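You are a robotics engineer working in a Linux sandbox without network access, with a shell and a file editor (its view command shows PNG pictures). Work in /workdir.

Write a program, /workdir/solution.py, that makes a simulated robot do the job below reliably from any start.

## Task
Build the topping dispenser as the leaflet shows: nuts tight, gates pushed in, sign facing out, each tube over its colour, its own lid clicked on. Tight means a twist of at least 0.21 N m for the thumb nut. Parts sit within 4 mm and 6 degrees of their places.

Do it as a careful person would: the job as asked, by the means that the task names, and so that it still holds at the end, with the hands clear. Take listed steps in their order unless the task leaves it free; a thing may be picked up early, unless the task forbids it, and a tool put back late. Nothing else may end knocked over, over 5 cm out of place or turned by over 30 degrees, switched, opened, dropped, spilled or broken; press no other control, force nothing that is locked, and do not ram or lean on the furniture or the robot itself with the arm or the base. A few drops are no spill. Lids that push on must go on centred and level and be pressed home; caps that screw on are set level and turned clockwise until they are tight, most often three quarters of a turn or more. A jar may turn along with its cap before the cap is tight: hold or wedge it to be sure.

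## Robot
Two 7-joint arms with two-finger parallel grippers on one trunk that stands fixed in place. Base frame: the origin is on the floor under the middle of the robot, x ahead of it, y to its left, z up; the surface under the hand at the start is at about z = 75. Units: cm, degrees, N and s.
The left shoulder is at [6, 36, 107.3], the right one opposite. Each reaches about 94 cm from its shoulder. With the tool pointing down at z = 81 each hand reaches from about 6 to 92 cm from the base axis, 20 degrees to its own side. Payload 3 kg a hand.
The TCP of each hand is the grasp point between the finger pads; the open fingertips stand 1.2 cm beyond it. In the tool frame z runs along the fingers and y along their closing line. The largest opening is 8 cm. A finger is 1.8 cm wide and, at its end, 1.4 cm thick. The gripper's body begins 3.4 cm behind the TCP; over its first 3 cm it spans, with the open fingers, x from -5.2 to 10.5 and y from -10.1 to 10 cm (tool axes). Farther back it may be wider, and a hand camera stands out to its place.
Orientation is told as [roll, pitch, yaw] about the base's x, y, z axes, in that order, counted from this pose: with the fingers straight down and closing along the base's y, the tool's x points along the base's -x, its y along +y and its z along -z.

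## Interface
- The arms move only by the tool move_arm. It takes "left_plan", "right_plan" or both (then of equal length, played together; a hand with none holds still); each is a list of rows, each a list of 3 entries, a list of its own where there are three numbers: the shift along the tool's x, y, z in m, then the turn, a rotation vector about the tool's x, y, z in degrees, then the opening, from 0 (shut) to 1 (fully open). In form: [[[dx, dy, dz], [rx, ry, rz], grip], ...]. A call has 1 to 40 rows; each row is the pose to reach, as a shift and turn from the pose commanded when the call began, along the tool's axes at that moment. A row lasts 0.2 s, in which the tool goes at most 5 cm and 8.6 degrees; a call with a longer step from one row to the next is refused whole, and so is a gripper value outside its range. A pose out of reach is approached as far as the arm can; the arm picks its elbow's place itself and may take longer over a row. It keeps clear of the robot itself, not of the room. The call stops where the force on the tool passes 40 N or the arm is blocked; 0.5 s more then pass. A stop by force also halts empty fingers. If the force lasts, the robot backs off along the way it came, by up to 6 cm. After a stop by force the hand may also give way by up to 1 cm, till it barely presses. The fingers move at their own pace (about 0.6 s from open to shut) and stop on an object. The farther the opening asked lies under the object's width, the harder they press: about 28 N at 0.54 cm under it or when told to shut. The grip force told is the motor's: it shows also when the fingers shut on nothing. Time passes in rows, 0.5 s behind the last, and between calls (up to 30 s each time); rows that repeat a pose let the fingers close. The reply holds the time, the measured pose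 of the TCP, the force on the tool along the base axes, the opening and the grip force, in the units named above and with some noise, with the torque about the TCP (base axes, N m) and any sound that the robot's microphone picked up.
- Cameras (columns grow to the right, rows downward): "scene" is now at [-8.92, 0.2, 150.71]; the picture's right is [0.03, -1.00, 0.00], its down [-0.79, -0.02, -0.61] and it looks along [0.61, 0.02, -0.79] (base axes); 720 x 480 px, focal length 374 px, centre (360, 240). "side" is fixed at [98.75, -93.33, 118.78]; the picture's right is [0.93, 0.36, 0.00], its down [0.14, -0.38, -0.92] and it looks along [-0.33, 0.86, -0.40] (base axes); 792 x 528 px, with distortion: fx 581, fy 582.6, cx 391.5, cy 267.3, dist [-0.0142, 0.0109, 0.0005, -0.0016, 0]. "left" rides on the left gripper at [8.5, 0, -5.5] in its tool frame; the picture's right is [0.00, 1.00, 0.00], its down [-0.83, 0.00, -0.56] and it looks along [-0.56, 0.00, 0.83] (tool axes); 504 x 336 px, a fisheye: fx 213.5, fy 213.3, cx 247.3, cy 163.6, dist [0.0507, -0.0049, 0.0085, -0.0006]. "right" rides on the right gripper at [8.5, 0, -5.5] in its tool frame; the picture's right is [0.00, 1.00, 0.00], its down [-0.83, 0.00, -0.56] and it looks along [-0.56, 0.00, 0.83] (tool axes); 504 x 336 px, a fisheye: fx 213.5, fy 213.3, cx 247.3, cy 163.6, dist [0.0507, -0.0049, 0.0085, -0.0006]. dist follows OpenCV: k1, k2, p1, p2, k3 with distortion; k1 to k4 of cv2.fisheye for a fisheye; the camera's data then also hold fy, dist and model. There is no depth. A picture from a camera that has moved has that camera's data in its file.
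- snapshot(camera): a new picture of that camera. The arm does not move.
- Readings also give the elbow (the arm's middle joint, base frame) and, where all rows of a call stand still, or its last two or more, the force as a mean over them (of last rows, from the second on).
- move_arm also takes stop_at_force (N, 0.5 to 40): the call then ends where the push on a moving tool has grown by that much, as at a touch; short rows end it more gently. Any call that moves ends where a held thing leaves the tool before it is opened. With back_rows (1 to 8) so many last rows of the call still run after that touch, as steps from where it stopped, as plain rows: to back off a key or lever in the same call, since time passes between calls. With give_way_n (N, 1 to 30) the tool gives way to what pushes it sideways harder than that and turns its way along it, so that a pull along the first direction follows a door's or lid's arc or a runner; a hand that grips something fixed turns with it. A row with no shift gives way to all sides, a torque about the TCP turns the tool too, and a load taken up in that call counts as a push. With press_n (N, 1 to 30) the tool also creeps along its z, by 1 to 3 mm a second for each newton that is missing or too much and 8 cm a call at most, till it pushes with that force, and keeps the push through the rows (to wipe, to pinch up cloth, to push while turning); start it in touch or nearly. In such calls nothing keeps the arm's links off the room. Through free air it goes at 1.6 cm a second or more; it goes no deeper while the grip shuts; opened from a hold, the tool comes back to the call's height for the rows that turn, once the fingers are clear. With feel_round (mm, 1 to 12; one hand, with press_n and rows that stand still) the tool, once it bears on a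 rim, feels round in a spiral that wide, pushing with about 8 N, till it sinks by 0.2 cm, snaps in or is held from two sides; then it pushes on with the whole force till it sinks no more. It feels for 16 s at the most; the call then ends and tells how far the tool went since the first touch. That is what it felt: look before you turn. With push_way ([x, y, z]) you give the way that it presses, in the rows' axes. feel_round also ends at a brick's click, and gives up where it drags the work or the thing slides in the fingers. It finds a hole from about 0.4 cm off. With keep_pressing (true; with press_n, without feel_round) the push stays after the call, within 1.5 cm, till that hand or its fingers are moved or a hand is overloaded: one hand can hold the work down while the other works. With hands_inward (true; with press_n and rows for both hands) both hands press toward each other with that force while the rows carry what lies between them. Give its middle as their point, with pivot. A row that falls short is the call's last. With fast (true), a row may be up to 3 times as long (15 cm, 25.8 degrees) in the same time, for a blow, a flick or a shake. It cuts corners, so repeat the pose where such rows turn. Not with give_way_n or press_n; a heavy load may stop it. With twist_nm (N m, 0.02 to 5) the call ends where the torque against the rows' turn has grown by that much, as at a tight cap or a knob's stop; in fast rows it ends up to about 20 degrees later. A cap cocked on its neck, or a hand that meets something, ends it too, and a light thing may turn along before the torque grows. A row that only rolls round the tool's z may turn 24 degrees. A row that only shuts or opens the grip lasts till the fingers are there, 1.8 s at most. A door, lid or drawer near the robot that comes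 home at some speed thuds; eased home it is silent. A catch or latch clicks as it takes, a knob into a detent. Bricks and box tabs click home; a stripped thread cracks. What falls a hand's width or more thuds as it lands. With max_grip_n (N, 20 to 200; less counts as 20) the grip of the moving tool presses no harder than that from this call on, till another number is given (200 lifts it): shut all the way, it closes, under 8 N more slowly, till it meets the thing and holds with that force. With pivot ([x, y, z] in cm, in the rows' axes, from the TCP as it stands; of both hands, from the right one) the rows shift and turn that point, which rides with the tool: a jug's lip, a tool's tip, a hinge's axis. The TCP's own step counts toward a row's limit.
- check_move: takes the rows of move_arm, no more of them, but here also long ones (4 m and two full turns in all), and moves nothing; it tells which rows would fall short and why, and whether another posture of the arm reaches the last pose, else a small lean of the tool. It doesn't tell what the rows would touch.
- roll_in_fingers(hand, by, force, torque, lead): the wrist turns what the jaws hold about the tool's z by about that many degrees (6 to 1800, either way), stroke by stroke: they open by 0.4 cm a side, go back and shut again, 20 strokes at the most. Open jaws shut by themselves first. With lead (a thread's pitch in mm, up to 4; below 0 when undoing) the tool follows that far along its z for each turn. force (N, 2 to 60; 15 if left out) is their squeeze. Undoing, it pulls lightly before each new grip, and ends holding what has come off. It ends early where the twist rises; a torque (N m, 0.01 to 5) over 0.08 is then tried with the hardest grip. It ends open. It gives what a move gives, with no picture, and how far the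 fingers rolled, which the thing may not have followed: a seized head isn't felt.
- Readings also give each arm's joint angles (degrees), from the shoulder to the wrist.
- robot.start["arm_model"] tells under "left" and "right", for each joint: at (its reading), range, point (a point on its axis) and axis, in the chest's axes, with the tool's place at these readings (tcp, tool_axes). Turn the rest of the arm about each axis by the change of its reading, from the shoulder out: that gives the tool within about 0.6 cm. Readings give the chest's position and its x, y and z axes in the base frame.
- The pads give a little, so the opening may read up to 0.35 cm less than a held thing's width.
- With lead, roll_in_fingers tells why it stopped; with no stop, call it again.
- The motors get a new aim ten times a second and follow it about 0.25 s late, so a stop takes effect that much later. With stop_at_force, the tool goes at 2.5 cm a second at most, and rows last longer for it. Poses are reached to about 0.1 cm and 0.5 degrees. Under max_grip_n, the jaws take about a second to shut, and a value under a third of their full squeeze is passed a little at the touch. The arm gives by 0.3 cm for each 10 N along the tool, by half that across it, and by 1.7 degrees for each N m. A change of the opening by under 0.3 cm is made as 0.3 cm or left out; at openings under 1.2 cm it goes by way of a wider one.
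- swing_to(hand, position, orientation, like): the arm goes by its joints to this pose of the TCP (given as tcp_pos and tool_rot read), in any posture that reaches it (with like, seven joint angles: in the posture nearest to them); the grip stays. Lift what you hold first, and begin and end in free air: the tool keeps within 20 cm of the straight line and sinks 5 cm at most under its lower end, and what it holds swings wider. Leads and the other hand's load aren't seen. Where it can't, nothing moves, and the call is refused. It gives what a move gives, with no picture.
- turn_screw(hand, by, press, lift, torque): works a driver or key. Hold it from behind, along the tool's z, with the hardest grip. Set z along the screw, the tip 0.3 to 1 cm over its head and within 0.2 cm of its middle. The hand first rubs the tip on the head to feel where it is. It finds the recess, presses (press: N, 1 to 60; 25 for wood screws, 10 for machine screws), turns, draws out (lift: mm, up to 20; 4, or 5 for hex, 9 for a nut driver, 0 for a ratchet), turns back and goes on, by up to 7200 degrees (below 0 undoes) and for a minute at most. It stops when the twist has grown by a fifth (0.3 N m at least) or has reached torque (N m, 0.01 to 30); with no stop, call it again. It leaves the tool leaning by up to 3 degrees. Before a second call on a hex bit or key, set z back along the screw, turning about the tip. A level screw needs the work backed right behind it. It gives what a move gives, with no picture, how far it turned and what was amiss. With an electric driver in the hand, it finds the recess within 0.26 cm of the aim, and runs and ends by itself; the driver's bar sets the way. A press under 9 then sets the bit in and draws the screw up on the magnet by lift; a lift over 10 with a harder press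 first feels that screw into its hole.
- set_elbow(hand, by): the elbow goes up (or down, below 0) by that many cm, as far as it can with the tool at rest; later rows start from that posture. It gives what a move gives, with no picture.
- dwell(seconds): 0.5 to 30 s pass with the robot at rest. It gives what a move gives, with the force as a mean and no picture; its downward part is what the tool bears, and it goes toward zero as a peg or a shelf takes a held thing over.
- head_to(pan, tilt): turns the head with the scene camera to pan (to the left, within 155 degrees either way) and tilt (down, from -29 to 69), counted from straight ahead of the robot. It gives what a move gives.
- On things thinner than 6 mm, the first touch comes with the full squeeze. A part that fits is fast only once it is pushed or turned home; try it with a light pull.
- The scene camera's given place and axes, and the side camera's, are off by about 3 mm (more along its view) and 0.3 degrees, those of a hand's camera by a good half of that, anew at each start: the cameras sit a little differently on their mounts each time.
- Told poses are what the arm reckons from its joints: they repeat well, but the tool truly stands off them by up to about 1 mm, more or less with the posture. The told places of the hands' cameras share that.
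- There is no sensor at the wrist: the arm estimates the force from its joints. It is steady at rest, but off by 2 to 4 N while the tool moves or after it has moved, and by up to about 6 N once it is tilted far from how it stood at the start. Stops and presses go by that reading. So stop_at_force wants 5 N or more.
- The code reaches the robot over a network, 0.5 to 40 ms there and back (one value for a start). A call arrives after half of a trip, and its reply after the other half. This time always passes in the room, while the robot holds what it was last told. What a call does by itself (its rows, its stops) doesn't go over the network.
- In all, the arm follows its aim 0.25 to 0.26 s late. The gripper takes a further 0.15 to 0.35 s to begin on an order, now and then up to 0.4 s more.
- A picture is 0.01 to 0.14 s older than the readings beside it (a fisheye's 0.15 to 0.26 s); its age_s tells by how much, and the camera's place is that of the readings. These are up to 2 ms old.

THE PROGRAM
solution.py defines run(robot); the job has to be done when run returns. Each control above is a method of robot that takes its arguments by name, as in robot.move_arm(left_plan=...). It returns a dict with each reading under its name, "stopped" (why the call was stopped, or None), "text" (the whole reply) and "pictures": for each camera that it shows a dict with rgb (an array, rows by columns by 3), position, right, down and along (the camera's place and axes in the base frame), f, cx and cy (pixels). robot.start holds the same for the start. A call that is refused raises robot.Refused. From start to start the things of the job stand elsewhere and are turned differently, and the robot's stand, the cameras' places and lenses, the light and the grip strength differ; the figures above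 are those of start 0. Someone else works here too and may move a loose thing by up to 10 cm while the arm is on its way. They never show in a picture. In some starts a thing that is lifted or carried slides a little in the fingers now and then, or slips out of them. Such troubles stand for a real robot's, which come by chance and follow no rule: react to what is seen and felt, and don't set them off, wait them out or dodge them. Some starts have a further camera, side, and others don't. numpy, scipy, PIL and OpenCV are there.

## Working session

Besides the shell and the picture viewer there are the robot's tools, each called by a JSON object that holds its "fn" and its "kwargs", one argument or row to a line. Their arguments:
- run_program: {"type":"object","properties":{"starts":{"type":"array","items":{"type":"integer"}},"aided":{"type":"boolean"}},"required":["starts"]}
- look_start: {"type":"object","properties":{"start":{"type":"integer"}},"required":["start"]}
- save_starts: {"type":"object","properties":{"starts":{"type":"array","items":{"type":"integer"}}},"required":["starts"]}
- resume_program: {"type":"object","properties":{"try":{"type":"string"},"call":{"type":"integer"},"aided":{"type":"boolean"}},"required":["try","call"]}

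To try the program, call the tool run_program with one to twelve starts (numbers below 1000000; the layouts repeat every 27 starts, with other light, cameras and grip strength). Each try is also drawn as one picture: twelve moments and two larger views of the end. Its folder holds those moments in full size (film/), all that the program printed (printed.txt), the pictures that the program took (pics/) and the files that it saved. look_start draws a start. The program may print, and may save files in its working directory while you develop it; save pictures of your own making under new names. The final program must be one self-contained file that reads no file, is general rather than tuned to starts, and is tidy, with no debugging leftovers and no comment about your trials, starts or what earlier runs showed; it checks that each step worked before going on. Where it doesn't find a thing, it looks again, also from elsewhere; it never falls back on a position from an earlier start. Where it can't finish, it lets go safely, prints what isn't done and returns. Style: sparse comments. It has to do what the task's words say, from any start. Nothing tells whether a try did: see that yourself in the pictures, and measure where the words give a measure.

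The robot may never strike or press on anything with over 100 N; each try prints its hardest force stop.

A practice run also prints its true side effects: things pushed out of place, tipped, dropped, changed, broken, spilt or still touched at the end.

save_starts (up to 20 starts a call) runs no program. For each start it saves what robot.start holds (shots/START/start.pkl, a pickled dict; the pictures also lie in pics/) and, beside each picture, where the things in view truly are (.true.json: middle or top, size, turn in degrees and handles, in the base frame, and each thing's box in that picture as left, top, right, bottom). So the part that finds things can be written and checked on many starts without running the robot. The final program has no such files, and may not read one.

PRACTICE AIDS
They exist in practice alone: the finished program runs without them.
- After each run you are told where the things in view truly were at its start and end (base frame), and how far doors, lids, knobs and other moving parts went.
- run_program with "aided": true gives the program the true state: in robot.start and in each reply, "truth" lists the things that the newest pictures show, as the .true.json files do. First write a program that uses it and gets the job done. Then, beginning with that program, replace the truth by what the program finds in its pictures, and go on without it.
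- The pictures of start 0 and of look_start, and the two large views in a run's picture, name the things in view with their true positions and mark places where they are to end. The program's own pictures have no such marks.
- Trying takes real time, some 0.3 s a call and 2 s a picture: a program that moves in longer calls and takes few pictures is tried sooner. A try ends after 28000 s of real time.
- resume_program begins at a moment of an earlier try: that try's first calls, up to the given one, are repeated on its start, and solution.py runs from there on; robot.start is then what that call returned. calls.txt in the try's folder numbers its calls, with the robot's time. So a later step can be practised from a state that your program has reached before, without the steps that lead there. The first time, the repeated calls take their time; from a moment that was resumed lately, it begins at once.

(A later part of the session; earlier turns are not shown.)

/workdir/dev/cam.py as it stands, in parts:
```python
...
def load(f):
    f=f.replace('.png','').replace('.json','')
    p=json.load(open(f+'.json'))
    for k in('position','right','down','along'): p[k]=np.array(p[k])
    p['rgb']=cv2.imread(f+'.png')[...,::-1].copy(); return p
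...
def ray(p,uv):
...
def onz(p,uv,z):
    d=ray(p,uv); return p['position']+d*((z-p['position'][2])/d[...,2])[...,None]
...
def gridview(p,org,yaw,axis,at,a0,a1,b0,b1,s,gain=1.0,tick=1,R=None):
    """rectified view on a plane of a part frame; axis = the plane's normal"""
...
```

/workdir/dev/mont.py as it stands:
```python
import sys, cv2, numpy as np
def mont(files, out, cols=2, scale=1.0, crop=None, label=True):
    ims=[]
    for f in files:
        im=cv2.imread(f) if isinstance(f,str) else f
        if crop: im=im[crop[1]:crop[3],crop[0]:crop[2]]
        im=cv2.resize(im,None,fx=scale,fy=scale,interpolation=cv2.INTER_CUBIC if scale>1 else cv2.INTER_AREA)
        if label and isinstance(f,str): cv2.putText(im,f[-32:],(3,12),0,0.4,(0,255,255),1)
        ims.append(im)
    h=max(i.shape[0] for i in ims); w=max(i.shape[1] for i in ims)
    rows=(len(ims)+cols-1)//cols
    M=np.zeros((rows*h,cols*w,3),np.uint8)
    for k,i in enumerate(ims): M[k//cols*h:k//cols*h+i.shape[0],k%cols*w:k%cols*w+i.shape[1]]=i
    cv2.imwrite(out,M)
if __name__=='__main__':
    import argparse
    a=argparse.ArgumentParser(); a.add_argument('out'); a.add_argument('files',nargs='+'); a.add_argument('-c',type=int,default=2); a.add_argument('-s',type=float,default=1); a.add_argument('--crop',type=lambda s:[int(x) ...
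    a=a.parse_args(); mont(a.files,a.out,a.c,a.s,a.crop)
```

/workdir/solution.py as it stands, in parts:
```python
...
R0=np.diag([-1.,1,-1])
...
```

View /workdir/view/a.png

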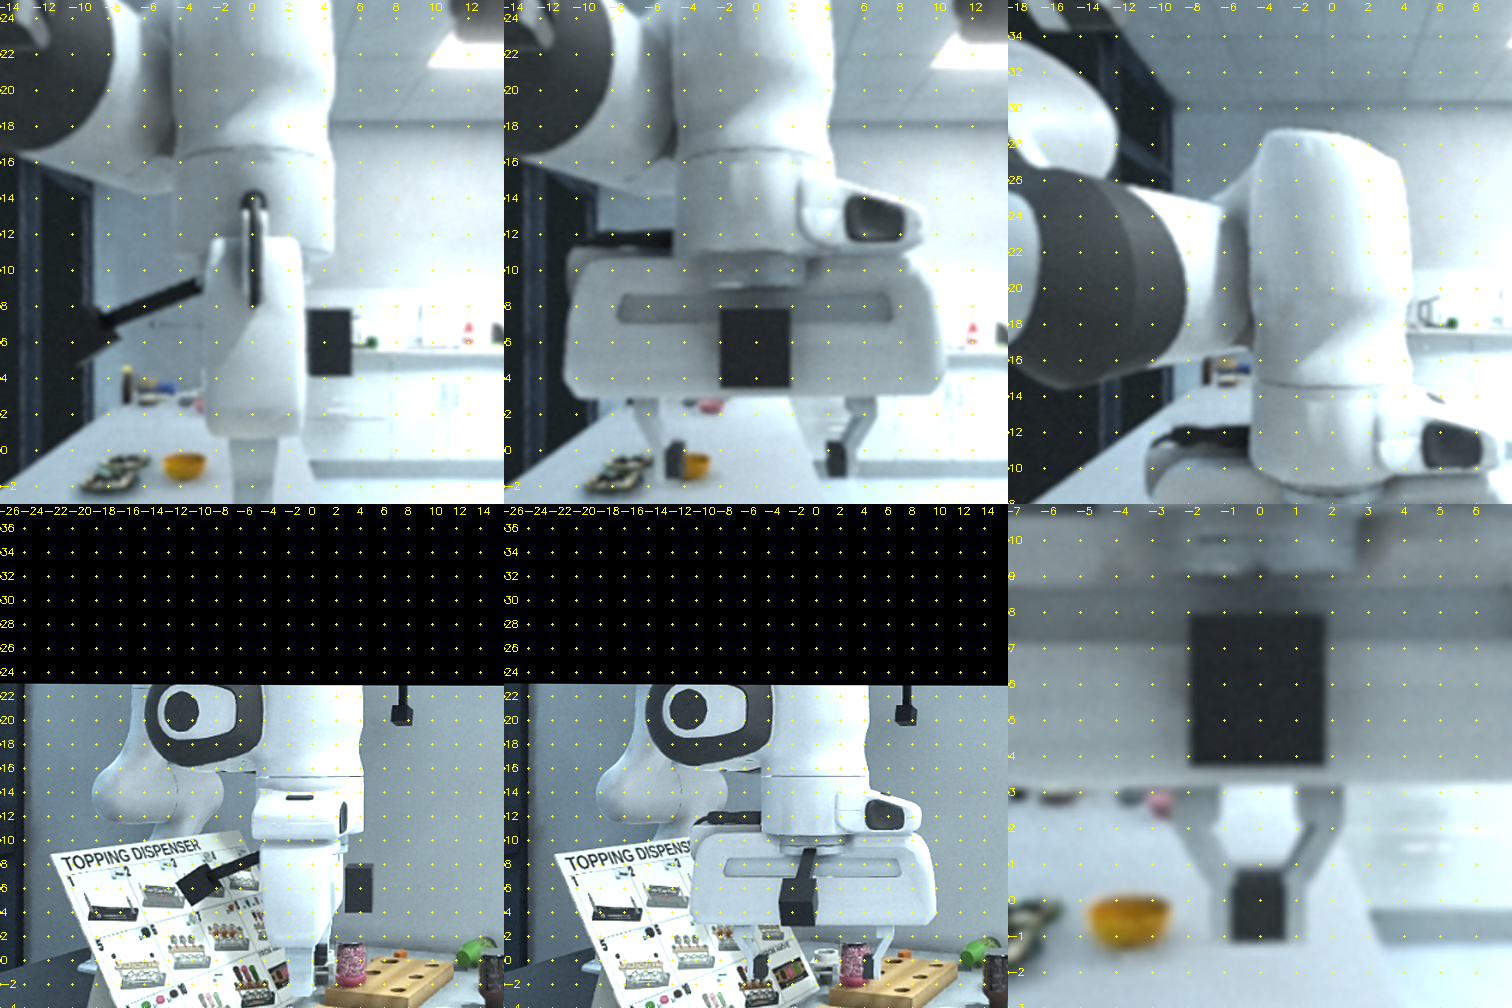

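```bash
cd /workdir
mkdir -p src && cat > src/10_geometry.py <<'E'
"""Builds the topping dispenser in the leaflet's order. Lengths in cm, angles in degrees."""
import itertools
from dataclasses import dataclass, field
from functools import cached_property, lru_cache

import cv2
import numpy as np
from scipy.spatial.transform import Rotation

TABLE_Z = 75.0
UP = np.array([0.0, 0.0, 1.0])


class Trouble(Exception):
    """A step did not work as planned."""


# ---------------------------------------------------------------- poses and solids

def shift(x=0.0, y=0.0, z=0.0):
    pose = np.eye(4)
    pose[:3, 3] = x, y, z
    return pose


def turn(x=0.0, y=0.0, z=0.0):
    pose = np.eye(4)
    pose[:3, :3] = cv2.Rodrigues(np.radians([x, y, z]))[0]
    return pose


def inverse(pose):
    result = np.eye(4)
    result[:3, :3] = pose[:3, :3].T
    result[:3, 3] = -pose[:3, 3] @ pose[:3, :3]
    return result


def apply(pose, points):
    return np.asarray(points) @ pose[:3, :3].T + pose[:3, 3]


def rotvec(rotation):
    return Rotation.from_matrix(rotation[:3, :3]).as_rotvec(degrees=True)


def nudged(pose, change):
    """Shifts a pose and turns it about its own origin, both in base axes."""
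    result = turn(*change[3:]) @ pose
    result[:3, 3] = pose[:3, 3] + change[:3]
    return result


def difference(start, end):
    return np.r_[end[:3, 3] - start[:3, 3], rotvec(end @ inverse(start))]


def apart(start, end):
    change = difference(start, end)
    return np.linalg.norm(change[:3]), np.linalg.norm(change[3:])


def between(start, end, step, turn_step):
    distance, angle = apart(start, end)
    count = max(1, int(np.ceil(max(distance / step, angle / turn_step))))
    change = difference(start, end)
    return [nudged(start, change * k / count) for k in range(1, count + 1)]


def yaw_of(pose):
    return np.degrees(np.arctan2(pose[1, 0], pose[0, 0]))


def tilt_of(pose):
    return np.degrees(np.arccos(np.clip(pose[2, 2], -1, 1)))


def wrapped(angle, period=360):
    return (angle + period / 2) % period - period / 2


def spread(low, high, step):
    return np.linspace(low, high, int(np.ceil((high - low) / step - 0.013)) + 1)


def midpoints(low, high, step):
    marks = spread(low, high, step)
    return (marks[1:] + marks[:-1]) / 2


def segment(start, end, step):
    start, end = np.asarray(start, float), np.asarray(end, float)
    length = np.linalg.norm(end - start)
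    points = start + midpoints(0, length, step)[:, None] * (end - start) / length
    return np.hstack([points, np.tile((end - start) / length, (len(points), 1))])


def circle(x, y, z, radius, step):
    angle = midpoints(0, 2 * np.pi, min(step / radius, 0.5))
    cos, sin = np.cos(angle), np.sin(angle)
    return np.column_stack([x + radius * cos, y + radius * sin, z + 0 * cos, -sin, cos, 0 * cos])


class Box:
    def __init__(self, x, y, z, colour=None, drawn=True):
        self.low, self.high = np.sort(np.array([x, y, z], float)).T
        self.colour, self.drawn = colour, drawn

    def distance(self, points):
        excess = np.maximum(self.low - points, points - self.high)
        worst = np.maximum(np.maximum(excess[..., 0], excess[..., 1]), excess[..., 2])
        outside = np.maximum(excess, 0)
        return np.sqrt(np.einsum("...i,...i", outside, outside)) + np.minimum(worst, 0)

    def hides(self, points, eye):
        way = eye - points + 1e-9
        first, second = (self.low + 0.02 - points) / way, (self.high - 0.02 - points) / way
        enter, leave = np.minimum(first, second).max(1), np.maximum(first, second).min(1)
        return np.maximum(enter, 0) < np.minimum(leave, 1)

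    def edges(self, step):
        corners = [np.where(bits, self.high, self.low) for bits in itertools.product((0, 1), repeat=3)]
        return [segment(a, b, step) for a, b in itertools.combinations(corners, 2) if (a != b).sum() == 1]

    def flanks(self, eye, step):
        return []

    def skin(self, step):
        marks = [spread(low, high, step) for low, high in zip(self.low, self.high)]
        grid = np.stack(np.meshgrid(*marks), -1).reshape(-1, 3)
        return grid[self.distance(grid) > -1e-6]


class Round:
    """An upright cylinder or cone, with an optional bore."""

    def __init__(self, z, radius, colour=None, bore=0.0, at=(0, 0), drawn=True):
        self.z, self.radii = z, np.broadcast_to(radius, 2)
        self.bore, self.at = bore, np.array(at, float)
        self.colour, self.drawn = colour, drawn

    def distance(self, points):
        radial = np.hypot(points[..., 0] - self.at[0], points[..., 1] - self.at[1])
        side = radial - np.interp(points[..., 2], self.z, self.radii)
        if self.bore:
            side = np.maximum(side, self.bore - radial)
        end = np.maximum(self.z[0] - points[..., 2], points[..., 2] - self.z[1])
        return np.hypot(np.maximum(side, 0), np.maximum(end, 0)) + np.minimum(np.maximum(side, end), 0)

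    def hides(self, points, eye):
        way = eye - points + 1e-9
        start, flat = points[:, :2] - self.at, way[:, :2]
        a, b, c = (flat ** 2).sum(1), (start * flat).sum(1), (start ** 2).sum(1)
        root = np.sqrt(np.maximum(b * b - a * (c - (self.radii.min() - 0.02) ** 2), 0))
        ends = (np.array([[self.z[0] + 0.02], [self.z[1] - 0.02]]) - points[:, 2]) / way[:, 2]
        enter = np.maximum(np.maximum((-b - root) / a, ends.min(0)), 0)
        leave = np.minimum(np.minimum((-b + root) / a, ends.max(0)), 1)
        widest = np.maximum(c + enter * (2 * b + enter * a), c + leave * (2 * b + leave * a))
        return (enter < leave) & (widest > (self.bore + 0.02) ** 2)

    def edges(self, step):
        rims = [circle(*self.at, z, radius, step) for z, radius in zip(self.z, self.radii)]
        return rims + [circle(*self.at, z, self.bore, step) for z in self.z if self.bore]

    def flanks(self, eye, step):
        offset = eye[:2] - self.at
        slope = (self.radii[1] - self.radii[0]) / (self.z[1] - self.z[0])
        cosine = (self.radii[0] + slope * (eye[2] - self.z[0])) / (np.hypot(*offset) + 1e-9)
        if abs(cosine) > 0.9:
            return []
        angles = np.arctan2(offset[1], offset[0]) + np.arccos(cosine) * np.array([-1, 1])
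        return [segment(*[np.r_[self.at + radius * side, z] for z, radius in zip(self.z, self.radii)], step)
                for side in np.column_stack([np.cos(angles), np.sin(angles)])]

    def skin(self, step):
        rings = [(z, np.interp(z, self.z, self.radii)) for z in spread(*self.z, step)]
        rings += [(z, r) for z, radius in zip(self.z, self.radii)
                  for r in spread(max(self.bore, 0.1), radius, step)[:-1]]
        return np.vstack([circle(*self.at, z, radius, step)[:, :3] for z, radius in rings])


class Shape:
    """A union of solids. Its edges are rows of a point and a direction."""

    def __init__(self, solids, lines=(), step=0.3):
        self.solids, self.lines, self.step = solids, list(lines), step

    def distance(self, points):
        return np.min([solid.distance(points) for solid in self.solids], axis=0)

    def hides(self, points, eye):
        return np.any([solid.hides(points, eye) for solid in self.solids], axis=0)

    @cached_property
    def creases(self):
        edges = np.vstack([edge for solid in self.solids if solid.drawn for edge in solid.edges(self.step)])
        first = np.cross(edges[:, 3:], np.where(np.abs(edges[:, 5:]) > 0.9, [1, 0, 0], UP))
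        second = np.cross(edges[:, 3:], first)
        filled = sum(self.distance(edges[:, :3] + a * first + b * second) < 0
                     for a in (-0.04, 0.04) for b in (-0.02, 0.02))
        return np.vstack([edges[filled % 2 == 1]] + self.lines)

    def all_edges(self, eye):
        flanks = [edge for solid in self.solids if solid.drawn for edge in solid.flanks(eye, self.step)]
        return np.vstack([self.creases] + flanks)

    def outline(self, eye):
        edges = self.all_edges(eye)
        return edges[~self.hides(edges[:, :3], eye)]

    @cached_property
    def skin(self):
        points = np.vstack([solid.skin(max(0.6, self.step)) for solid in self.solids])
        return points[self.distance(points) > -0.05]

    @cached_property
    def centre(self):
        return (self.skin.min(0) + self.skin.max(0)) / 2

    @cached_property
    def radius(self):
        return np.linalg.norm(self.skin - self.centre, axis=1).max()
E
cat > src/30_view.py <<'E'


# ---------------------------------------------------------------- pictures and edge fitting

class View:
    """A picture from a hand's fisheye camera."""

    def __init__(self, picture, correction):
        self.told = np.eye(4)
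        self.told[:3] = np.column_stack([picture[key] for key in ("right", "down", "along", "position")])
        self.pose = self.told @ correction
        self.focal = np.array([picture["f"], picture["fy"]], np.float32)
        self.middle = np.array([picture["cx"], picture["cy"]], np.float32)
        self.lens = np.array([*picture["dist"][::-1], 1], np.float32)
        self.rgb = cv2.GaussianBlur(np.asarray(picture["rgb"], np.float32), (0, 0), 0.6)

    @property
    def eye(self):
        return self.pose[:3, 3]

    def pixels(self, local):
        off_axis = np.hypot(local[..., 0], local[..., 1]) + 1e-6
        angle = np.minimum(np.arctan2(off_axis, local[..., 2]), 1.6)
        scale = angle * np.polyval(self.lens, angle * angle) / off_axis
        return local[..., :2] * scale[..., None] * self.focal + self.middle

    def project(self, points):
        return self.pixels(apply(inverse(self.pose), points))

    def covers(self, pixels, border=3):
        height, width = self.rgb.shape[:2]
        offset = (pixels - self.middle) / self.focal
        return ((pixels[..., 0] > border) & (pixels[..., 0] < width - 1 - border) & (pixels[..., 1] > border)
                & (pixels[..., 1] < height - 1 - border)
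                & (np.hypot(offset[..., 0], offset[..., 1]) < 1.15 - border / self.focal[0]))


class Matches:
    """The image edges that lie near the visible edges of a shape."""

    def __init__(self, view, shape, pose, reach, blockers=(), edges=None):
        edges = shape.outline(apply(inverse(pose), view.eye)) if edges is None else edges
        points = apply(pose, edges[:, :3])
        pixels = view.project(points)
        along = view.project(apply(pose, edges[:, :3] + 0.02 * edges[:, 3:6])) - pixels
        length = np.linalg.norm(along, axis=1) + 1e-9
        keep = view.covers(pixels, reach + 2)
        keep &= length > 0.3 * 0.02 * view.focal[0] / np.linalg.norm(points - view.eye, axis=1)
        for blocker, place in blockers:
            keep &= ~blocker.hides(apply(inverse(place), points), apply(inverse(place), view.eye))
        self.view, self.edges, self.pixels = view, edges[keep], pixels[keep]
        along = along[keep] / length[keep, None]
        self.normals = along[:, ::-1] * [1, -1]
        self.weight = np.minimum(1, length[keep] / 0.02 * shape.step / 4)
        self.offsets = self.strengths = np.zeros((0, 1))
        if keep.any():
            self._scan(along, reach)

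    def _scan(self, along, reach):
        steps = np.arange(-reach - 1, reach + 1.01, 0.5)
        grid = self.pixels[:, None] + steps[:, None] * self.normals[:, None]
        profile = np.mean([cv2.remap(self.view.rgb, (grid + side * along[:, None]).astype(np.float32), None,
                                     cv2.INTER_CUBIC) for side in (-1.2, 0, 1.2)], axis=0)
        slope = np.sqrt(((profile[:, 2:] - profile[:, :-2]) ** 2).mean(2))
        left, mid, right = slope[:, :-2], slope[:, 1:-1], slope[:, 2:]
        peak = (mid > left) & (mid >= right)
        self.offsets = steps[2:-2] + np.where(peak, 0.25 * (left - right) / (left - 2 * mid + right - 1e-9), 0)
        self.strengths = np.where(peak, mid / (1.5 + 0.015 * profile[:, 2:-2].mean(2)), 0)

    def across(self, pixels):
        return ((pixels - self.pixels) * self.normals).sum(1)

    def pull(self, moved, width):
        """For each edge point, the offset of its likeliest image edge and the trust in that."""
        if not len(moved):
            return moved, moved
        nearness = np.exp(-0.5 * ((self.offsets - moved[:, None]) / width) ** 2)
        best = np.arange(len(moved)), (nearness * self.strengths).argmax(1)
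        power = self.strengths[best] ** 2
        rival = (self.strengths * (np.abs(self.offsets - self.offsets[best][:, None]) < 3.5)).max(1)
        return self.offsets[best], self.weight * nearness[best] * power / (power + 1 + 0.1 * rival ** 2)


def settle(matches, moved, sigma, prior, widths):
    """Robust least squares for the change that puts model edges on image edges.

    moved(change) gives the edge points' movements across their edges, one array for each Matches.
    """
    free = np.flatnonzero(sigma)
    base = np.concatenate(moved(np.zeros(len(sigma))))
    jacobian = np.column_stack([(np.concatenate(moved(1e-3 * np.eye(len(sigma))[k])) - base) / 1e-3 for k in free])
    cuts = np.cumsum([len(match.pixels) for match in matches])[:-1]
    stiffness = np.diag(1 / sigma[free] ** 2)
    change = np.zeros(len(sigma))
    for width in np.repeat(widths, 3):
        pulls = [match.pull(part, width)
                 for match, part in zip(matches, np.split(base + jacobian @ change[free], cuts))]
        offset, trust = map(np.concatenate, zip(*pulls))
        normal = jacobian.T @ (jacobian * trust[:, None]) + stiffness
        change[free] = np.linalg.solve(normal, jacobian.T @ (trust * (offset - base)) + stiffness @ prior[free])
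    return change


def agreement(matches, width=1.0):
    trust = sum(match.pull(np.zeros(len(match.pixels)), width)[1].sum() for match in matches)
    return trust / (sum(match.weight.sum() for match in matches) + 3)


def fit(shape, guess, views, sigma, blockers=(), reach=6, start=None):
    """Refines a pose by its edges. Returns it, with the share of the edges that were found."""
    pose = guess if start is None else start
    for span, widths in ((reach, [reach / 2, reach / 3]), (5, [2, 1.4, 1]), (4, [1, 0.7])):
        matches = [Matches(view, shape, pose, span, [*blockers, *view.hands]) for view in views]

        def moved(change):
            return [match.across(match.view.project(apply(nudged(pose, change), match.edges[:, :3])))
                    for match in matches]

        pose = nudged(pose, settle(matches, moved, np.array(sigma, float), difference(pose, guess), widths))
    return pose, agreement([Matches(view, shape, pose, 4, [*blockers, *view.hands]) for view in views])
E
cat > dev/measure.py <<'E'
import sys; sys.path.insert(0,'dev')
from cam import load
from mont import mont
exec(open('src/10_geometry.py').read()); exec(open('src/30_view.py').read())
a=np.radians(34.2); MOUNT=np.eye(4); MOUNT[:3,:3]=np.array([[0,1,0],[-np.cos(a),0,-np.sin(a)],[-np.sin(a),0,np.cos(a)]]).T; MOUNT[:3,3]=[8.5,0,-5.5]
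def handshape(g):
    s=[Box((-2.6,2.6),(-10.3,10.3),(-10,-3.2))]
    for k in(-1,1): s+=[Box((-1.1,1.1),(k*(g/2-.15),k*(g/2+1.6)),(-1,1.4)),Box((-1.3,1.3),(k*g/2,k*(g/2+2.6)),(-3.4,-0.3))]
    return Shape(s)
def V(f,gap=8,corr=np.eye(4)):
    v=View(load(f),corr); v.hands=[(handshape(gap),v.told@inverse(MOUNT))]; v.cam=f.split('/pics/')[0]+f.split('_')[-1][:4]; v.name=f; return v
def pm(a): return (-a,a)
def stand(d):
    s=[Box(pm(d['L']),pm(d['W']),(0,d['T']))]
    for k in(-1,1):
        s+=[Round((d['T'],d['PH']),d['PR'],at=(k*d['PX'],d['PY'])),Round((d['PH'],d['SH']),d['SR'],at=(k*d['PX'],d['PY'])),
            Box(pm(d['GL']),(d['PY']+k*d['GY'],d['PY']+k*(d['GY']+d['GT'])),(d['T'],d['GH'])),
            Box((k*d['GX'],k*(d['GX']+d['GT'])),(d['PY']-d['GW'],d['PY']+d['GW']),(d['T'],d['GH'])),
            Box((k*d['C1'],k*d['C2']),(d['CY']-d['CO'],d['CY']+d['CO']),(d['T'],d['CH']))]
        s+=[Box((k*d['C0'],k*d['C1']),(d['CY']+j*d['CI'],d['CY']+j*d['CO']),(d['T'],d['CH'])) for j in(-1,1)]
    return Shape(s,step=.2)
def valve(d):
    return Shape([Round((0,d['Z0']),d['SR']),Box(pm(d['X']),pm(d['Y']),(d['Z0'],d['Z1'])),Box(pm(d['X']),pm(d['Y']),(d['Z2'],d['Z3'])),Round((d['Z3'],d['H']),d['R'],bore=d['B'])]+[Box((k*d['SX'],k*d['X']),pm(d['Y']),(d['Z1'],d['Z2'])) for k in(-1,1)],step=.2)
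def gate(d): return Shape([Box(pm(d['X']),(d['HY'],d['Y']),(0,d['T'])),Box(pm(d['HX']),(-d['Y'],d['HY']),(0,d['H']))],step=.2)
def cup(d): return Shape([Round((0,d['F']),d['R']),Round((d['F'],d['H']),d['R'],bore=d['B'])],step=.2)
def tube(d): return Shape([Round((0,d['Z0']),d['N']),Round((d['Z0'],d['Z1']),(d['N'],d['R'])),Round((d['Z1'],d['H']),d['R'])],step=.2)
def disc(d): return Shape([Round((0,d['H']),d['R'],bore=d.get('B',0))],step=.2)
def bridge(d): return Shape([Box(pm(d['L']),pm(d['W']),(0,d['T']))]+[Box((i*d['P']+k*d['R0'],i*d['P']+k*d['R1']),pm(d['RW']),(d['T'],1.6)) for i in(-1,0,1) for k in(-1,1)],[circle(i*d['P'],0,d['T'],d['HR'],.2) for i in(-1,0,1)]+[circle(i*d['PX'],0,d['T'],d['SR'],.2) for i in(-1,1)],step=.2)
def tray(d): return Shape([Box(pm(d['L']),pm(d['W']),(0,d['F']))]+[Box(pm(d['L']),(k*(d['W']-d['T']),k*d['W']),(d['F'],d['H'])) for k in(-1,1)]+[Box((k*(d['L']-d['T']),k*d['L']),pm(d['W']),(d['F'],d['H'])) for k in(-1,1)]+[Round((d['F'],d['RH']),d['RO'],bore=d['RI'],at=(i*d['P'],0)) for i in(-1,0,1)],step=.3)
def rack(d): return Shape([Box(pm(d['L']),pm(d['W']),(0,d['H']))],[circle(i*d['P'],d[a],d['H'],d[b],.3) for i in(-1,0,1) for a,b in(('Y1','R1'),('Y2','R2'))],step=.3)
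def holder(d): return Shape([Box(pm(d['L']),pm(d['W']),(0,d['T'])),Box(pm(d['SL']),pm(d['ST']),(d['T'],d['SH']))]+[Box(pm(d['L']),(k*d['I'],k*d['O']),(d['T'],d['H'])) for k in(-1,1)],step=.25)
DIM={stand:dict(L=15.8,W=6.1,T=1.2,PH=9.4,PR=.9,PX=14,PY=.6,SH=11.8,SR=.4,GL=6,GY=3.9,GT=.4,GH=1.6,GX=11.7,GW=2.5,C0=7.7,C1=9.1,C2=9.4,CY=-5,CO=.65,CI=.25,CH=2.4),
valve:dict(Z0=2.2,SR=1,X=2.4,Y=2.5,Z1=2.65,Z2=3.5,Z3=4,H=5.5,R=2.05,B=1.6,SX=1.55),gate:dict(X=1.4,Y=3.2,HY=-1.85,T=.7,HX=1.3,H=2.6),cup:dict(F=.3,R=2.45,H=3.2,B=2.15),
tube:dict(Z0=1.9,N=1.5,Z1=3.2,R=2.5,H=9.2),bridge:dict(L=15.7,W=2.8,T=1.2,P=7.6,R0=2.5,R1=2.8,RW=2.1,HR=1.15,PX=14,SR=.5),tray:dict(L=11.6,W=3.8,F=.3,T=.2,H=1.7,RH=.7,RO=2.85,RI=2.6,P=7.6),
rack:dict(L=12,W=7.5,H=3,P=8.4,Y1=4,R1=1.65,Y2=-4,R2=1.2),holder:dict(L=6,W=2.2,T=.6,SL=9,ST=.2,SH=3.2,I=.27,O=.7,H=1.6)}
def bundle(objs,views,rounds=6,fixed=(),camsig=(.15,.15,.2,.2,.2,.2),maxd=30,vs=.03):
    """objs: [fn,dims,pose,sigma6]"""
    cams=sorted({v.cam for v in views}); x=[];sig=[];idx={}
    def add(k,v,s): idx[k]=slice(len(x),len(x)+len(v)); x.extend(v); sig.extend(s)
    for c in cams: add(c,[0]*6,camsig)
    for v in views: add(v.name,[0]*3,[vs]*3)
    for i,o in enumerate(objs):
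        add(i,[0]*6,o[3])
        if id(o[1]) not in idx: add(id(o[1]),list(o[1].values()),[0 if (o[0].__name__+'.'+k) in fixed else .15 for k in o[1]])
    x=np.array(x,float);x0=x.copy();sig=np.array(sig,float)
    @lru_cache(400)
    def shp(i,vals): return objs[i][0](dict(zip(objs[i][1],vals)))
    def state(x,i): return shp(i,tuple(x[idx[id(objs[i][1])]])),nudged(objs[i][2],x[idx[i]])
    def cam(x,v): return shift(*x[idx[v.name]])@v.told@nudged(np.eye(4),x[idx[v.cam]])
    for r in range(rounds):
        ms=[]
        for v in views:
            v.pose=cam(x,v)
            for i in range(len(objs)):
                s,p=state(x,i); eye=apply(inverse(p),v.eye)
                if np.linalg.norm(eye)>maxd: continue
                e=s.all_edges(eye); e=np.c_[e,np.arange(len(e))]; e=e[~s.hides(e[:,:3],eye)]
                m=Matches(v,s,p,8 if r<2 else 4,v.hands+[state(x,j) for j in range(len(objs)) if j!=i],e); m.i=i; m.eye=eye
                if len(m.pixels)>5: ms.append(m)
        def moved(c):
            out=[]
            for m in ms:
                if not(c[idx[m.i]].any() or c[idx[id(objs[m.i][1])]].any() or c[idx[m.view.cam]].any() or c[idx[m.view.name]].any()): out.append(np.zeros(len(m.pixels))); continue
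                s,p=state(x+c,m.i); P=s.all_edges(m.eye); k=m.edges[:,6].astype(int); P=P[np.minimum(k,len(P)-1),:3]
                bad=np.abs(P-m.edges[:,:3]).max(1)>.01; P[bad]=m.edges[bad,:3]
                out.append(m.across(m.view.pixels(apply(inverse(cam(x+c,m.view))@p,P))))
            return out
        sg=sig.copy()
        if r<2:
            for o in objs: sg[idx[id(o[1])]]=0
        x=x+settle(ms,moved,sg,x0-x,[4,2.5] if r<2 else [1.5,1] if r<4 else [.8])
    for c in cams: print(c,x[idx[c]].round(3))
    print('view shifts rms',np.std([x[idx[v.name]] for v in views],0).round(3))
    for i,o in enumerate(objs):
        s,p=state(x,i); print(o[0].__name__,p[:3,3].round(2),round(yaw_of(p),1),'q %.2f'%agreement([m for m in ms if m.i==i]),' '.join(f'{k}={v:.2f}' for k,v in zip(o[1],x[idx[id(o[1])]])))
    return ms
def draw(v,ms,s=3,box=None):
    im=cv2.resize(np.clip(255*(v.rgb[...,::-1]/255)**.75,0,255).astype('u1'),None,fx=s,fy=s,interpolation=cv2.INTER_CUBIC)
    for m in ms:
        if m.view is v:
            t=m.pull(np.zeros(len(m.pixels)),1)[1]/m.weight
            for p,w in zip(m.pixels,t): cv2.circle(im,tuple(np.round((p+.5)*s-.5).astype(int).tolist()),1,(0,255,0) if w>.4 else (0,0,255),-1)
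    return im if box is None else im[box[1]*s:box[3]*s,box[0]*s:box[2]*s]
def P(x,y,yaw=0,z=75): return shift(x,y,z)@turn(z=yaw)
E
cat > dev/m1.py <<'E'
exec(open('dev/measure.py').read())
import glob
views=[V(f) for f in sorted(glob.glob('runs/005_start17/pics/*t.png')) if 0<int(f.split('/')[-1][:3])<135]
F=[.3,.3,.02,0,0,1.5]; C=[.3,.3,.02,0,0,0]; W=[1,1,.02,0,0,0]
nut=dict(H=1.3,R=1.45,B=.4); lid=dict(H=1.3,R=2.8)
objs=[[stand,DIM[stand],P(61.7,-4.7,-95.3),F],[valve,DIM[valve],P(34.5,-7.5,102),F],[valve,DIM[valve],P(59,-42.2,-58),F],[gate,DIM[gate],P(49.5,-10.3,-171),F],[cup,DIM[cup],P(45.5,1.1),C],[cup,DIM[cup],P(49.8,16.7),C],
[tube,DIM[tube],P(51.9,-26.9),C],[bridge,DIM[bridge],P(76.5,-1.7,-85.3),F],[tray,DIM[tray],P(42.8,35.3,69),F],[holder,DIM[holder],P(58.3,28.9,-117),F],[disc,nut,P(50.9,-36.8),W],[disc,lid,P(75.7,46),W],[rack,DIM[rack],P(71.3,-34.4,-90),[1,1,.02,0,0,2]]]
ms=bundle(objs,views,fixed=('stand.SH',))
g=lambda n:[v for v in views if n in v.name][0]
mont([draw(g('013_'),ms,2),draw(g('060_'),ms,2),draw(g('084_'),ms,2),draw(g('096_'),ms,2)],'view/a.png',2)
E
time python3 dev/m1.py
```

```text
runs/005_start17left [ 0.208 -0.267  0.002 -0.157 -0.127 -0.289]
runs/005_start17righ [ 0.12   0.034 -0.106  0.086  0.056 -0.108]
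view shifts rms [0.036 0.05  0.034]
stand [61.6  -4.78 75.14] -95.4 q 0.67 L=15.73 W=6.02 T=1.31 PH=9.23 PR=0.88 PX=14.01 PY=0.76 SH=11.80 SR=0.37 GL=6.05 GY=3.92 GT=0.32 GH=1.33 GX=11.74 GW=2.50 C0=7.44 C1=9.14 C2=9.14 CY=-4.85 CO=0.62 CI=0.24 CH=2.63
valve [34.44 -7.55 75.  ] 101.8 q 0.70 Z0=2.17 SR=1.06 X=2.41 Y=2.50 Z1=2.66 Z2=3.52 Z3=4.04 H=5.44 R=2.06 B=1.56 SX=1.59
valve [ 58.95 -42.25  75.  ] -57.7 q 0.69 Z0=2.17 SR=1.06 X=2.41 Y=2.50 Z1=2.66 Z2=3.52 Z3=4.04 H=5.44 R=2.06 B=1.56 SX=1.59
gate [ 49.46 -10.35  74.99] -171.0 q 0.75 X=1.39 Y=3.18 HY=-1.85 T=0.73 HX=1.34 H=2.50
cup [45.5   1.05 75.03] 0.0 q 0.66 F=0.33 R=2.44 H=3.08 B=2.16
cup [49.85 16.73 75.01] 0.0 q 0.63 F=0.33 R=2.44 H=3.08 B=2.16
tube [ 52.14 -27.42  74.99] 0.0 q 0.56 Z0=1.92 N=1.68 Z1=3.18 R=2.49 H=9.03
bridge [76.48 -1.77 74.97] -85.1 q 0.76 L=15.70 W=2.81 T=1.13 P=7.55 R0=2.52 R1=2.77 RW=2.20 HR=1.15 PX=14.02 SR=0.43
tray [42.66 35.31 75.  ] 69.4 q 0.58 L=11.34 W=3.62 F=0.20 T=0.03 H=1.64 RH=0.40 RO=2.86 RI=2.62 P=7.64
holder [58.31 28.94 75.  ] -117.1 q 0.68 L=5.96 W=2.24 T=0.50 SL=8.89 ST=0.25 SH=3.10 I=0.41 O=0.95 H=1.56
disc [ 50.84 -36.79  75.  ] 0.0 q 0.74 H=1.32 R=1.48 B=0.39
disc [75.22 45.98 75.  ] 0.0 q 0.71 H=1.35 R=2.75
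rack [ 71.24 -34.45  74.99] -90.2 q 0.81 L=11.47 W=7.32 H=2.72 P=8.18 Y1=3.68 R1=1.62 Y2=-4.31 R2=1.23
real	0m14.417s
user	0m15.778s
sys	0m1.023s
```

View /workdir/view/a.png

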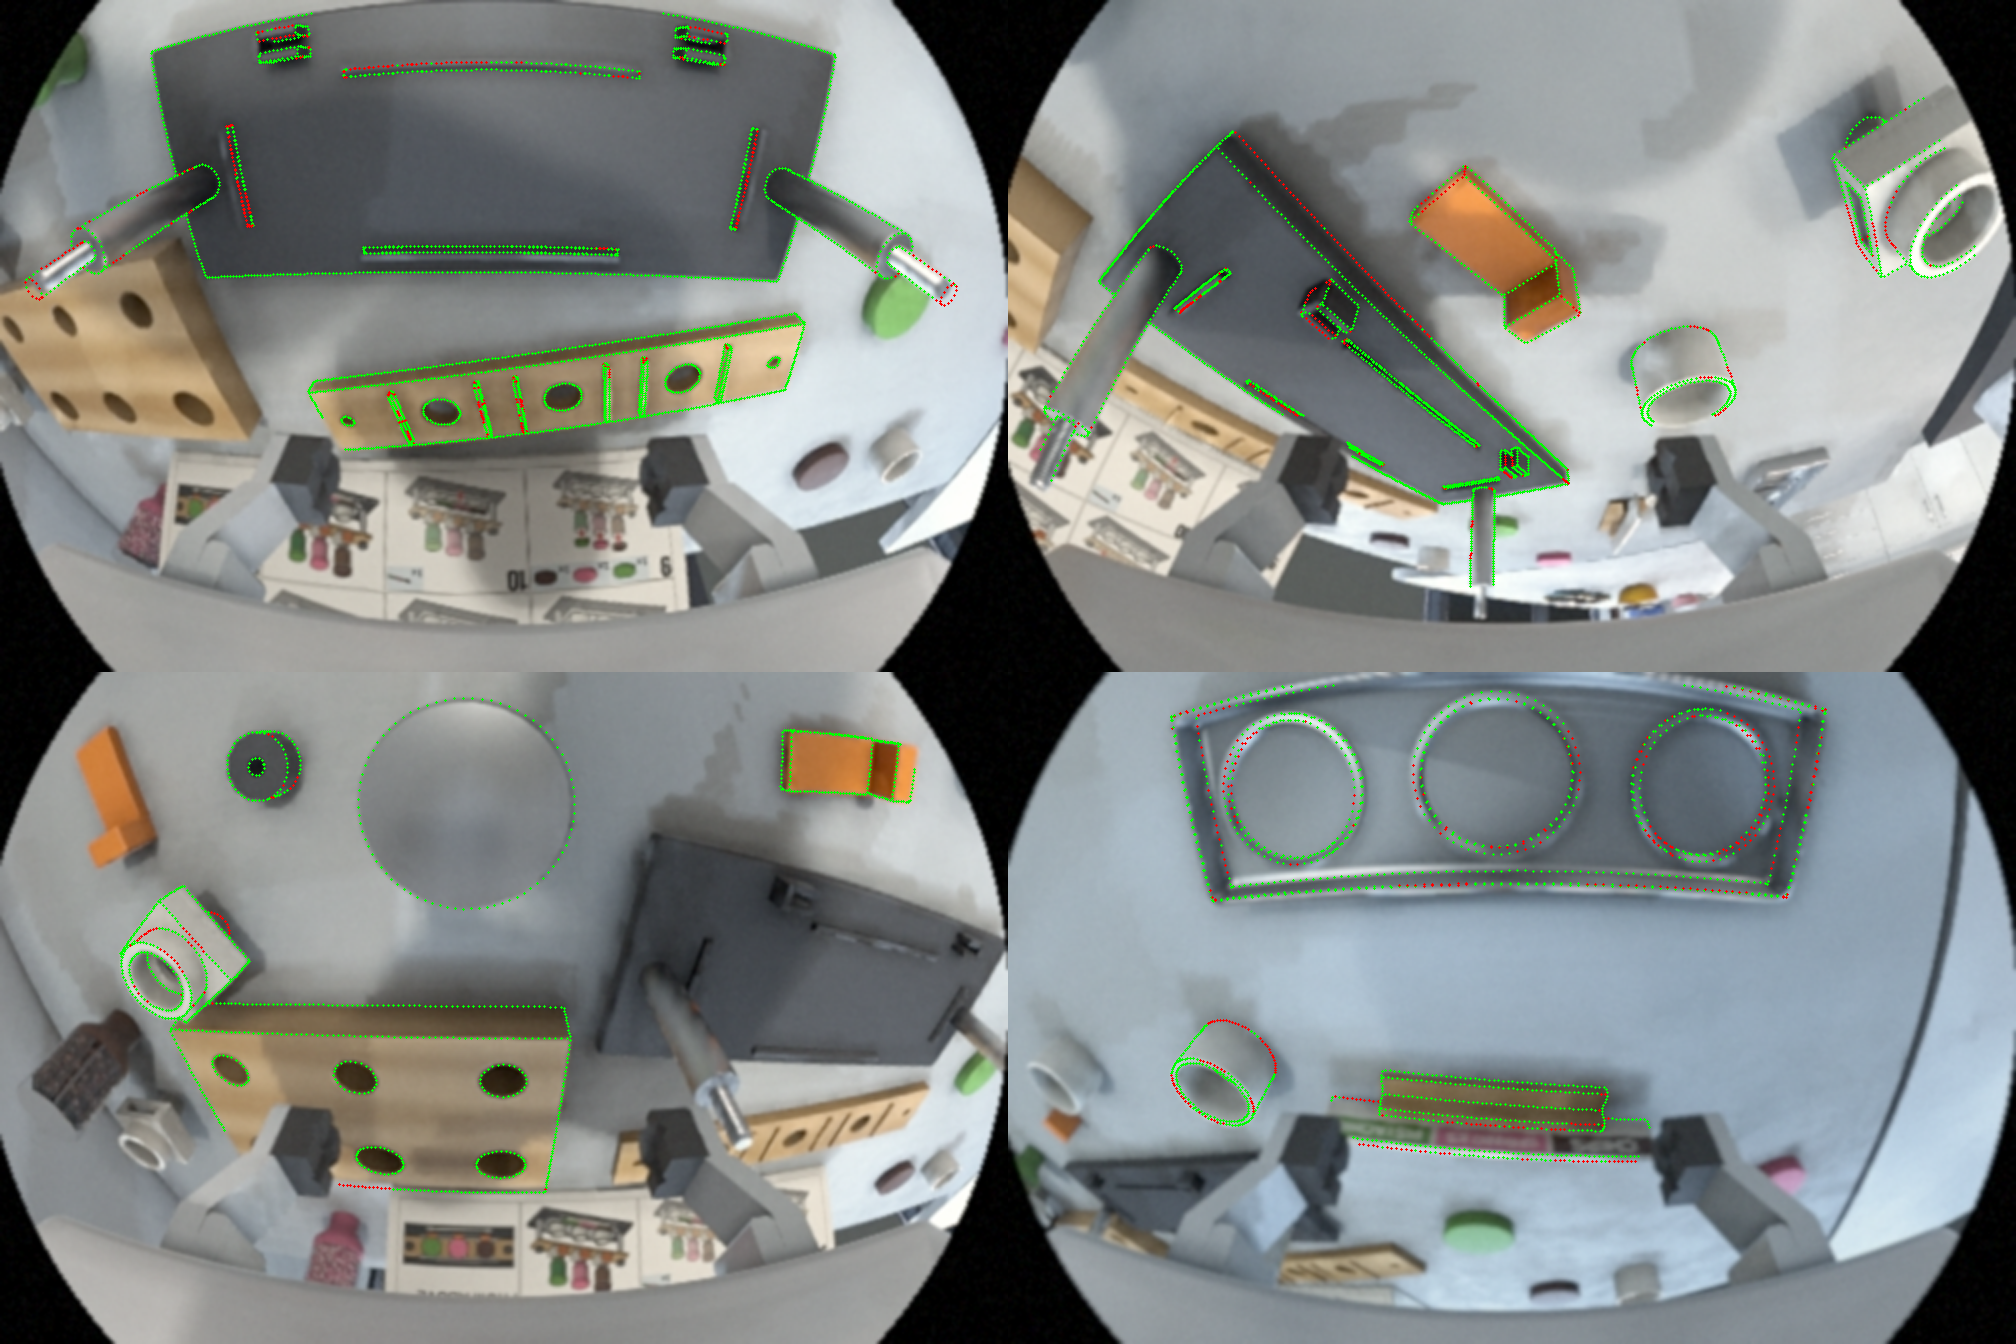

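```bash
cd /workdir && python3 - <<'E'
import sys,glob; sys.path.insert(0,'dev')
from cam import *; from mont import mont
def tri(obs):
    A=np.zeros((3,3));b=np.zeros(3)
    for p,uv in obs:
        d=ray(p,uv); M=np.eye(3)-np.outer(d,d); A+=M; b+=M@p['position']
    return np.linalg.solve(A,b).round(1)
sc=load('shots/0/pics/000_scene'); sd=load('shots/0/pics/000_side')
f=lambda u,v:(140+u/3.5,100+v/3.5)
print('foot',onz(sd,np.array(f(405,650)),75),'base rear',onz(sd,np.array(f(92,606)),75), 'strut rear', onz(sd,np.array(f(208,545)),75.3))
for y in (-13,-14,-15):
    d=ray(sd,f(75,100)); print('top',sd['position']+d*(y-sd['position'][1])/d[1])
L=lambda n,c='right':load(f'runs/005_start17/pics/{n}_{c}')
a=gridview(L('149'),[0,0,75],0,'z',0,10,110,-40,60,6,1,10)
b=gridview(sc,[0,0,75],0,'z',0,10,110,-70,70,4.28,1.3,10)
c=gridview(sd,[0,0,75],0,'y',-14,15,55,-2,38,15,1.3,5)
mont([a,b,c],'view/a.png',3)
E
```

```text
foot [ 43.78869755 -16.01119296  75.        ] base rear [ 25.49035526 -17.28029485  75.        ] strut rear [26.35111047 -8.82370132 75.3       ]
top [ 25.71219434 -13.         100.43596235]
top [ 26.62141637 -14.         100.66432085]
top [ 27.5306384  -15.         100.89267934]
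```

View /workdir/view/a.png

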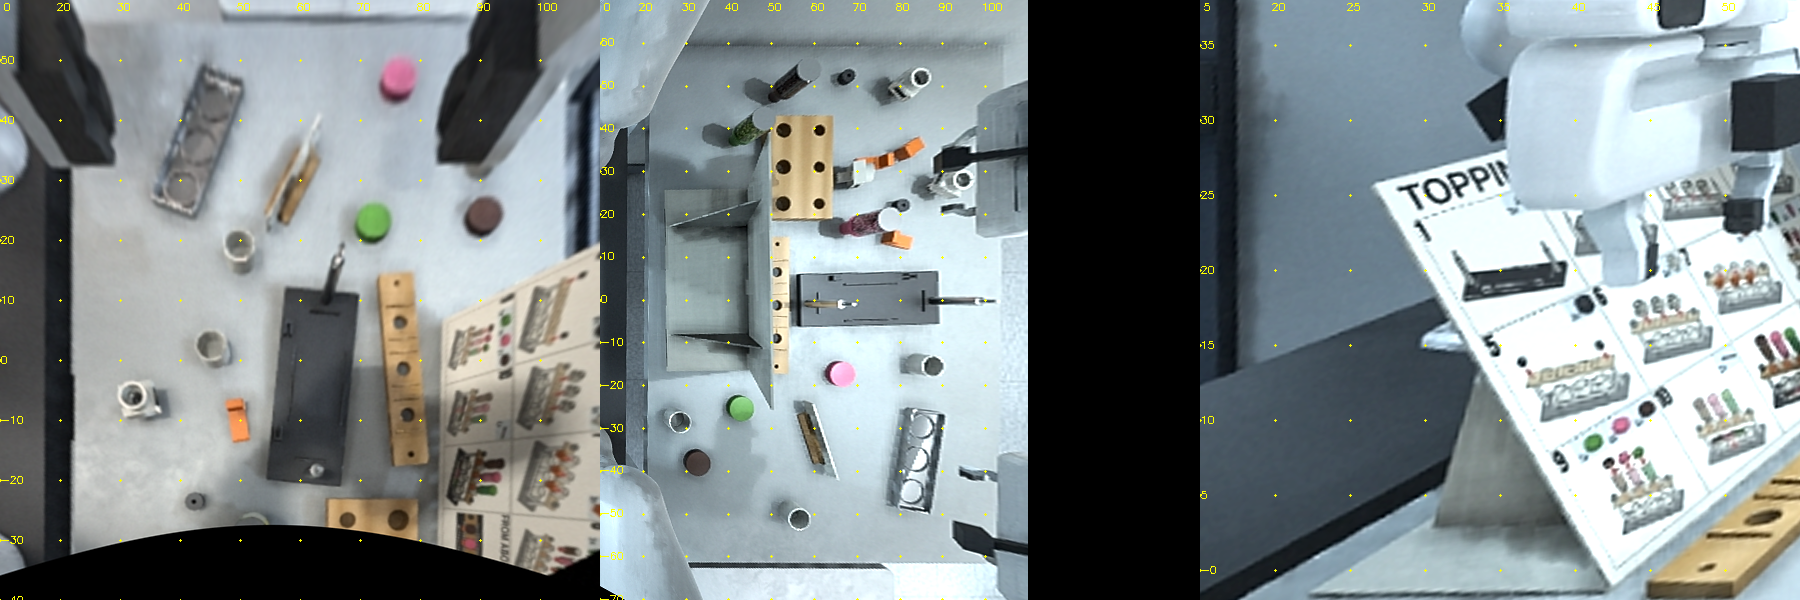

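```bash
cd /workdir
cat > src/50_arm.py <<'E'


# ---------------------------------------------------------------- arms

FINGERS_DOWN = np.diag([-1.0, 1.0, -1.0, 1.0])


def pointing_down(position, yaw=0.0, pitch=0.0, roll=0.0):
    return shift(*position) @ turn(z=yaw) @ turn(y=pitch) @ turn(x=roll) @ FINGERS_DOWN


class Hand:
    """One arm: its readings, what it was last told, and its kinematics."""

    def __init__(self, rig, name):
        self.rig, self.name = rig, name
        model = rig.reply["arm_model"][name]
        chest = shift(*rig.reply["chest position"])
        self.zero, self.limits = np.radians(model["at"]), np.radians(model["range"])
        self.points, self.axes = apply(chest, model["point"]), np.array(model["axis"])
        self.twists = np.zeros((7, 4, 4))
        for twist, axis, point in zip(self.twists, self.axes, self.points):
            twist[:3] = np.column_stack([np.cross(np.eye(3), axis), np.cross(point, axis)])
        self.zero_pose = self.aim = self.pose
        self.side = np.sign(self.points[0, 1])
        self.opening = 8.0
        self.correction = np.eye(4)
        self.load = self.hold = None

    def reading(self, key):
        return np.array(self.rig.reply[f"{self.name}_{key}"], float)

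    @property
    def pose(self):
        roll, pitch, yaw = self.reading("tool_rot")
        return pointing_down(self.reading("tcp_pos"), yaw, pitch, roll)

    @property
    def joints(self):
        return np.radians(self.reading("joint angles"))


class Rig:
    def __init__(self, robot):
        self.robot, self.reply = robot, dict(robot.start)
        self.hands = [Hand(self, "left"), Hand(self, "right")]

    def play(self, paths, **options):
        length = max(map(len, paths.values()))
        for first in range(0, length, 40):
            plans = {}
            for hand, path in paths.items():
                poses = [path[min(k, len(path) - 1)] for k in range(first, min(length, first + 40))]
                steps = [inverse(hand.aim) @ pose for pose in poses]
                plans[f"{hand.name}_plan"] = [[(step[:3, 3] / 100).tolist(), rotvec(step).tolist(), hand.opening / 8]
                                              for step in steps]
                hand.aim = poses[-1]
            self.reply.update(self.robot.move_arm(**plans, **options))
E
cat src/10_geometry.py src/50_arm.py > solution.py; cat >> solution.py <<'E'
def run(robot):
    rig=Rig(robot); L,R=rig.hands; log=open('log.txt','w')
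    def go(d):
        rig.play({h:between(h.aim,p,4,8)+[p] for h,p in d.items()})
        for h in d: print(h.name,h.aim[:3,3].round(1).tolist(),h.reading('tcp_pos').tolist(),h.reading('tool_rot').tolist(),h.reading('joint angles').tolist(),rig.reply['stopped'],[l for l in rig.reply['text'].split('\n') if not l.startswith(('left_','right_','chest','head','clock','left joints','right joints'))],file=log)
    go({h:pointing_down([*h.aim[:2,3],108]) for h in rig.hands})
    for x,pitch,ys in ((70,0,(38,-12)),(70,0,(12,-38)),(60,15,(12,-38)),(60,15,(38,-12)),(41,20,(38,-12)),(41,20,(12,-38))):
        go({h:pointing_down([x,y,107],0,pitch) for h,y in zip(rig.hands,ys)})
        for h in rig.hands: robot.snapshot(camera=h.name)
    if abs(robot.start['left_tcp_pos'][0]-58.6)<.005:
        go({L:pointing_down([45,40,112])})
        for p in (([60,-10,108],0),([60,5,108],90),([60,5,108],180),([60,-20,108],200),([60,-20,108],100),([60,-20,108],0),([60,-20,108],-90),([60,-20,108],-130),([60,-20,108],-90),([35,-20,108],0),([35,-50,108],0),([80,-40,100],0),([95,-40,100],0),([80,-40,100],0),([60,-30,100],0,0,40),([60,-30,100],0,0,-40),([60,-30,100],0,40),([60,-30,100],0,-30),([60,-30,100],0)):
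            go({R:pointing_down(*p)})
        r=robot.swing_to(hand='right',position=[55,-25,105],orientation=[0,0,10],like=[25,0,-15,120,0,55,0]); print(r['text'],file=log)
    log.close()
E
```

```text
(no output)
```

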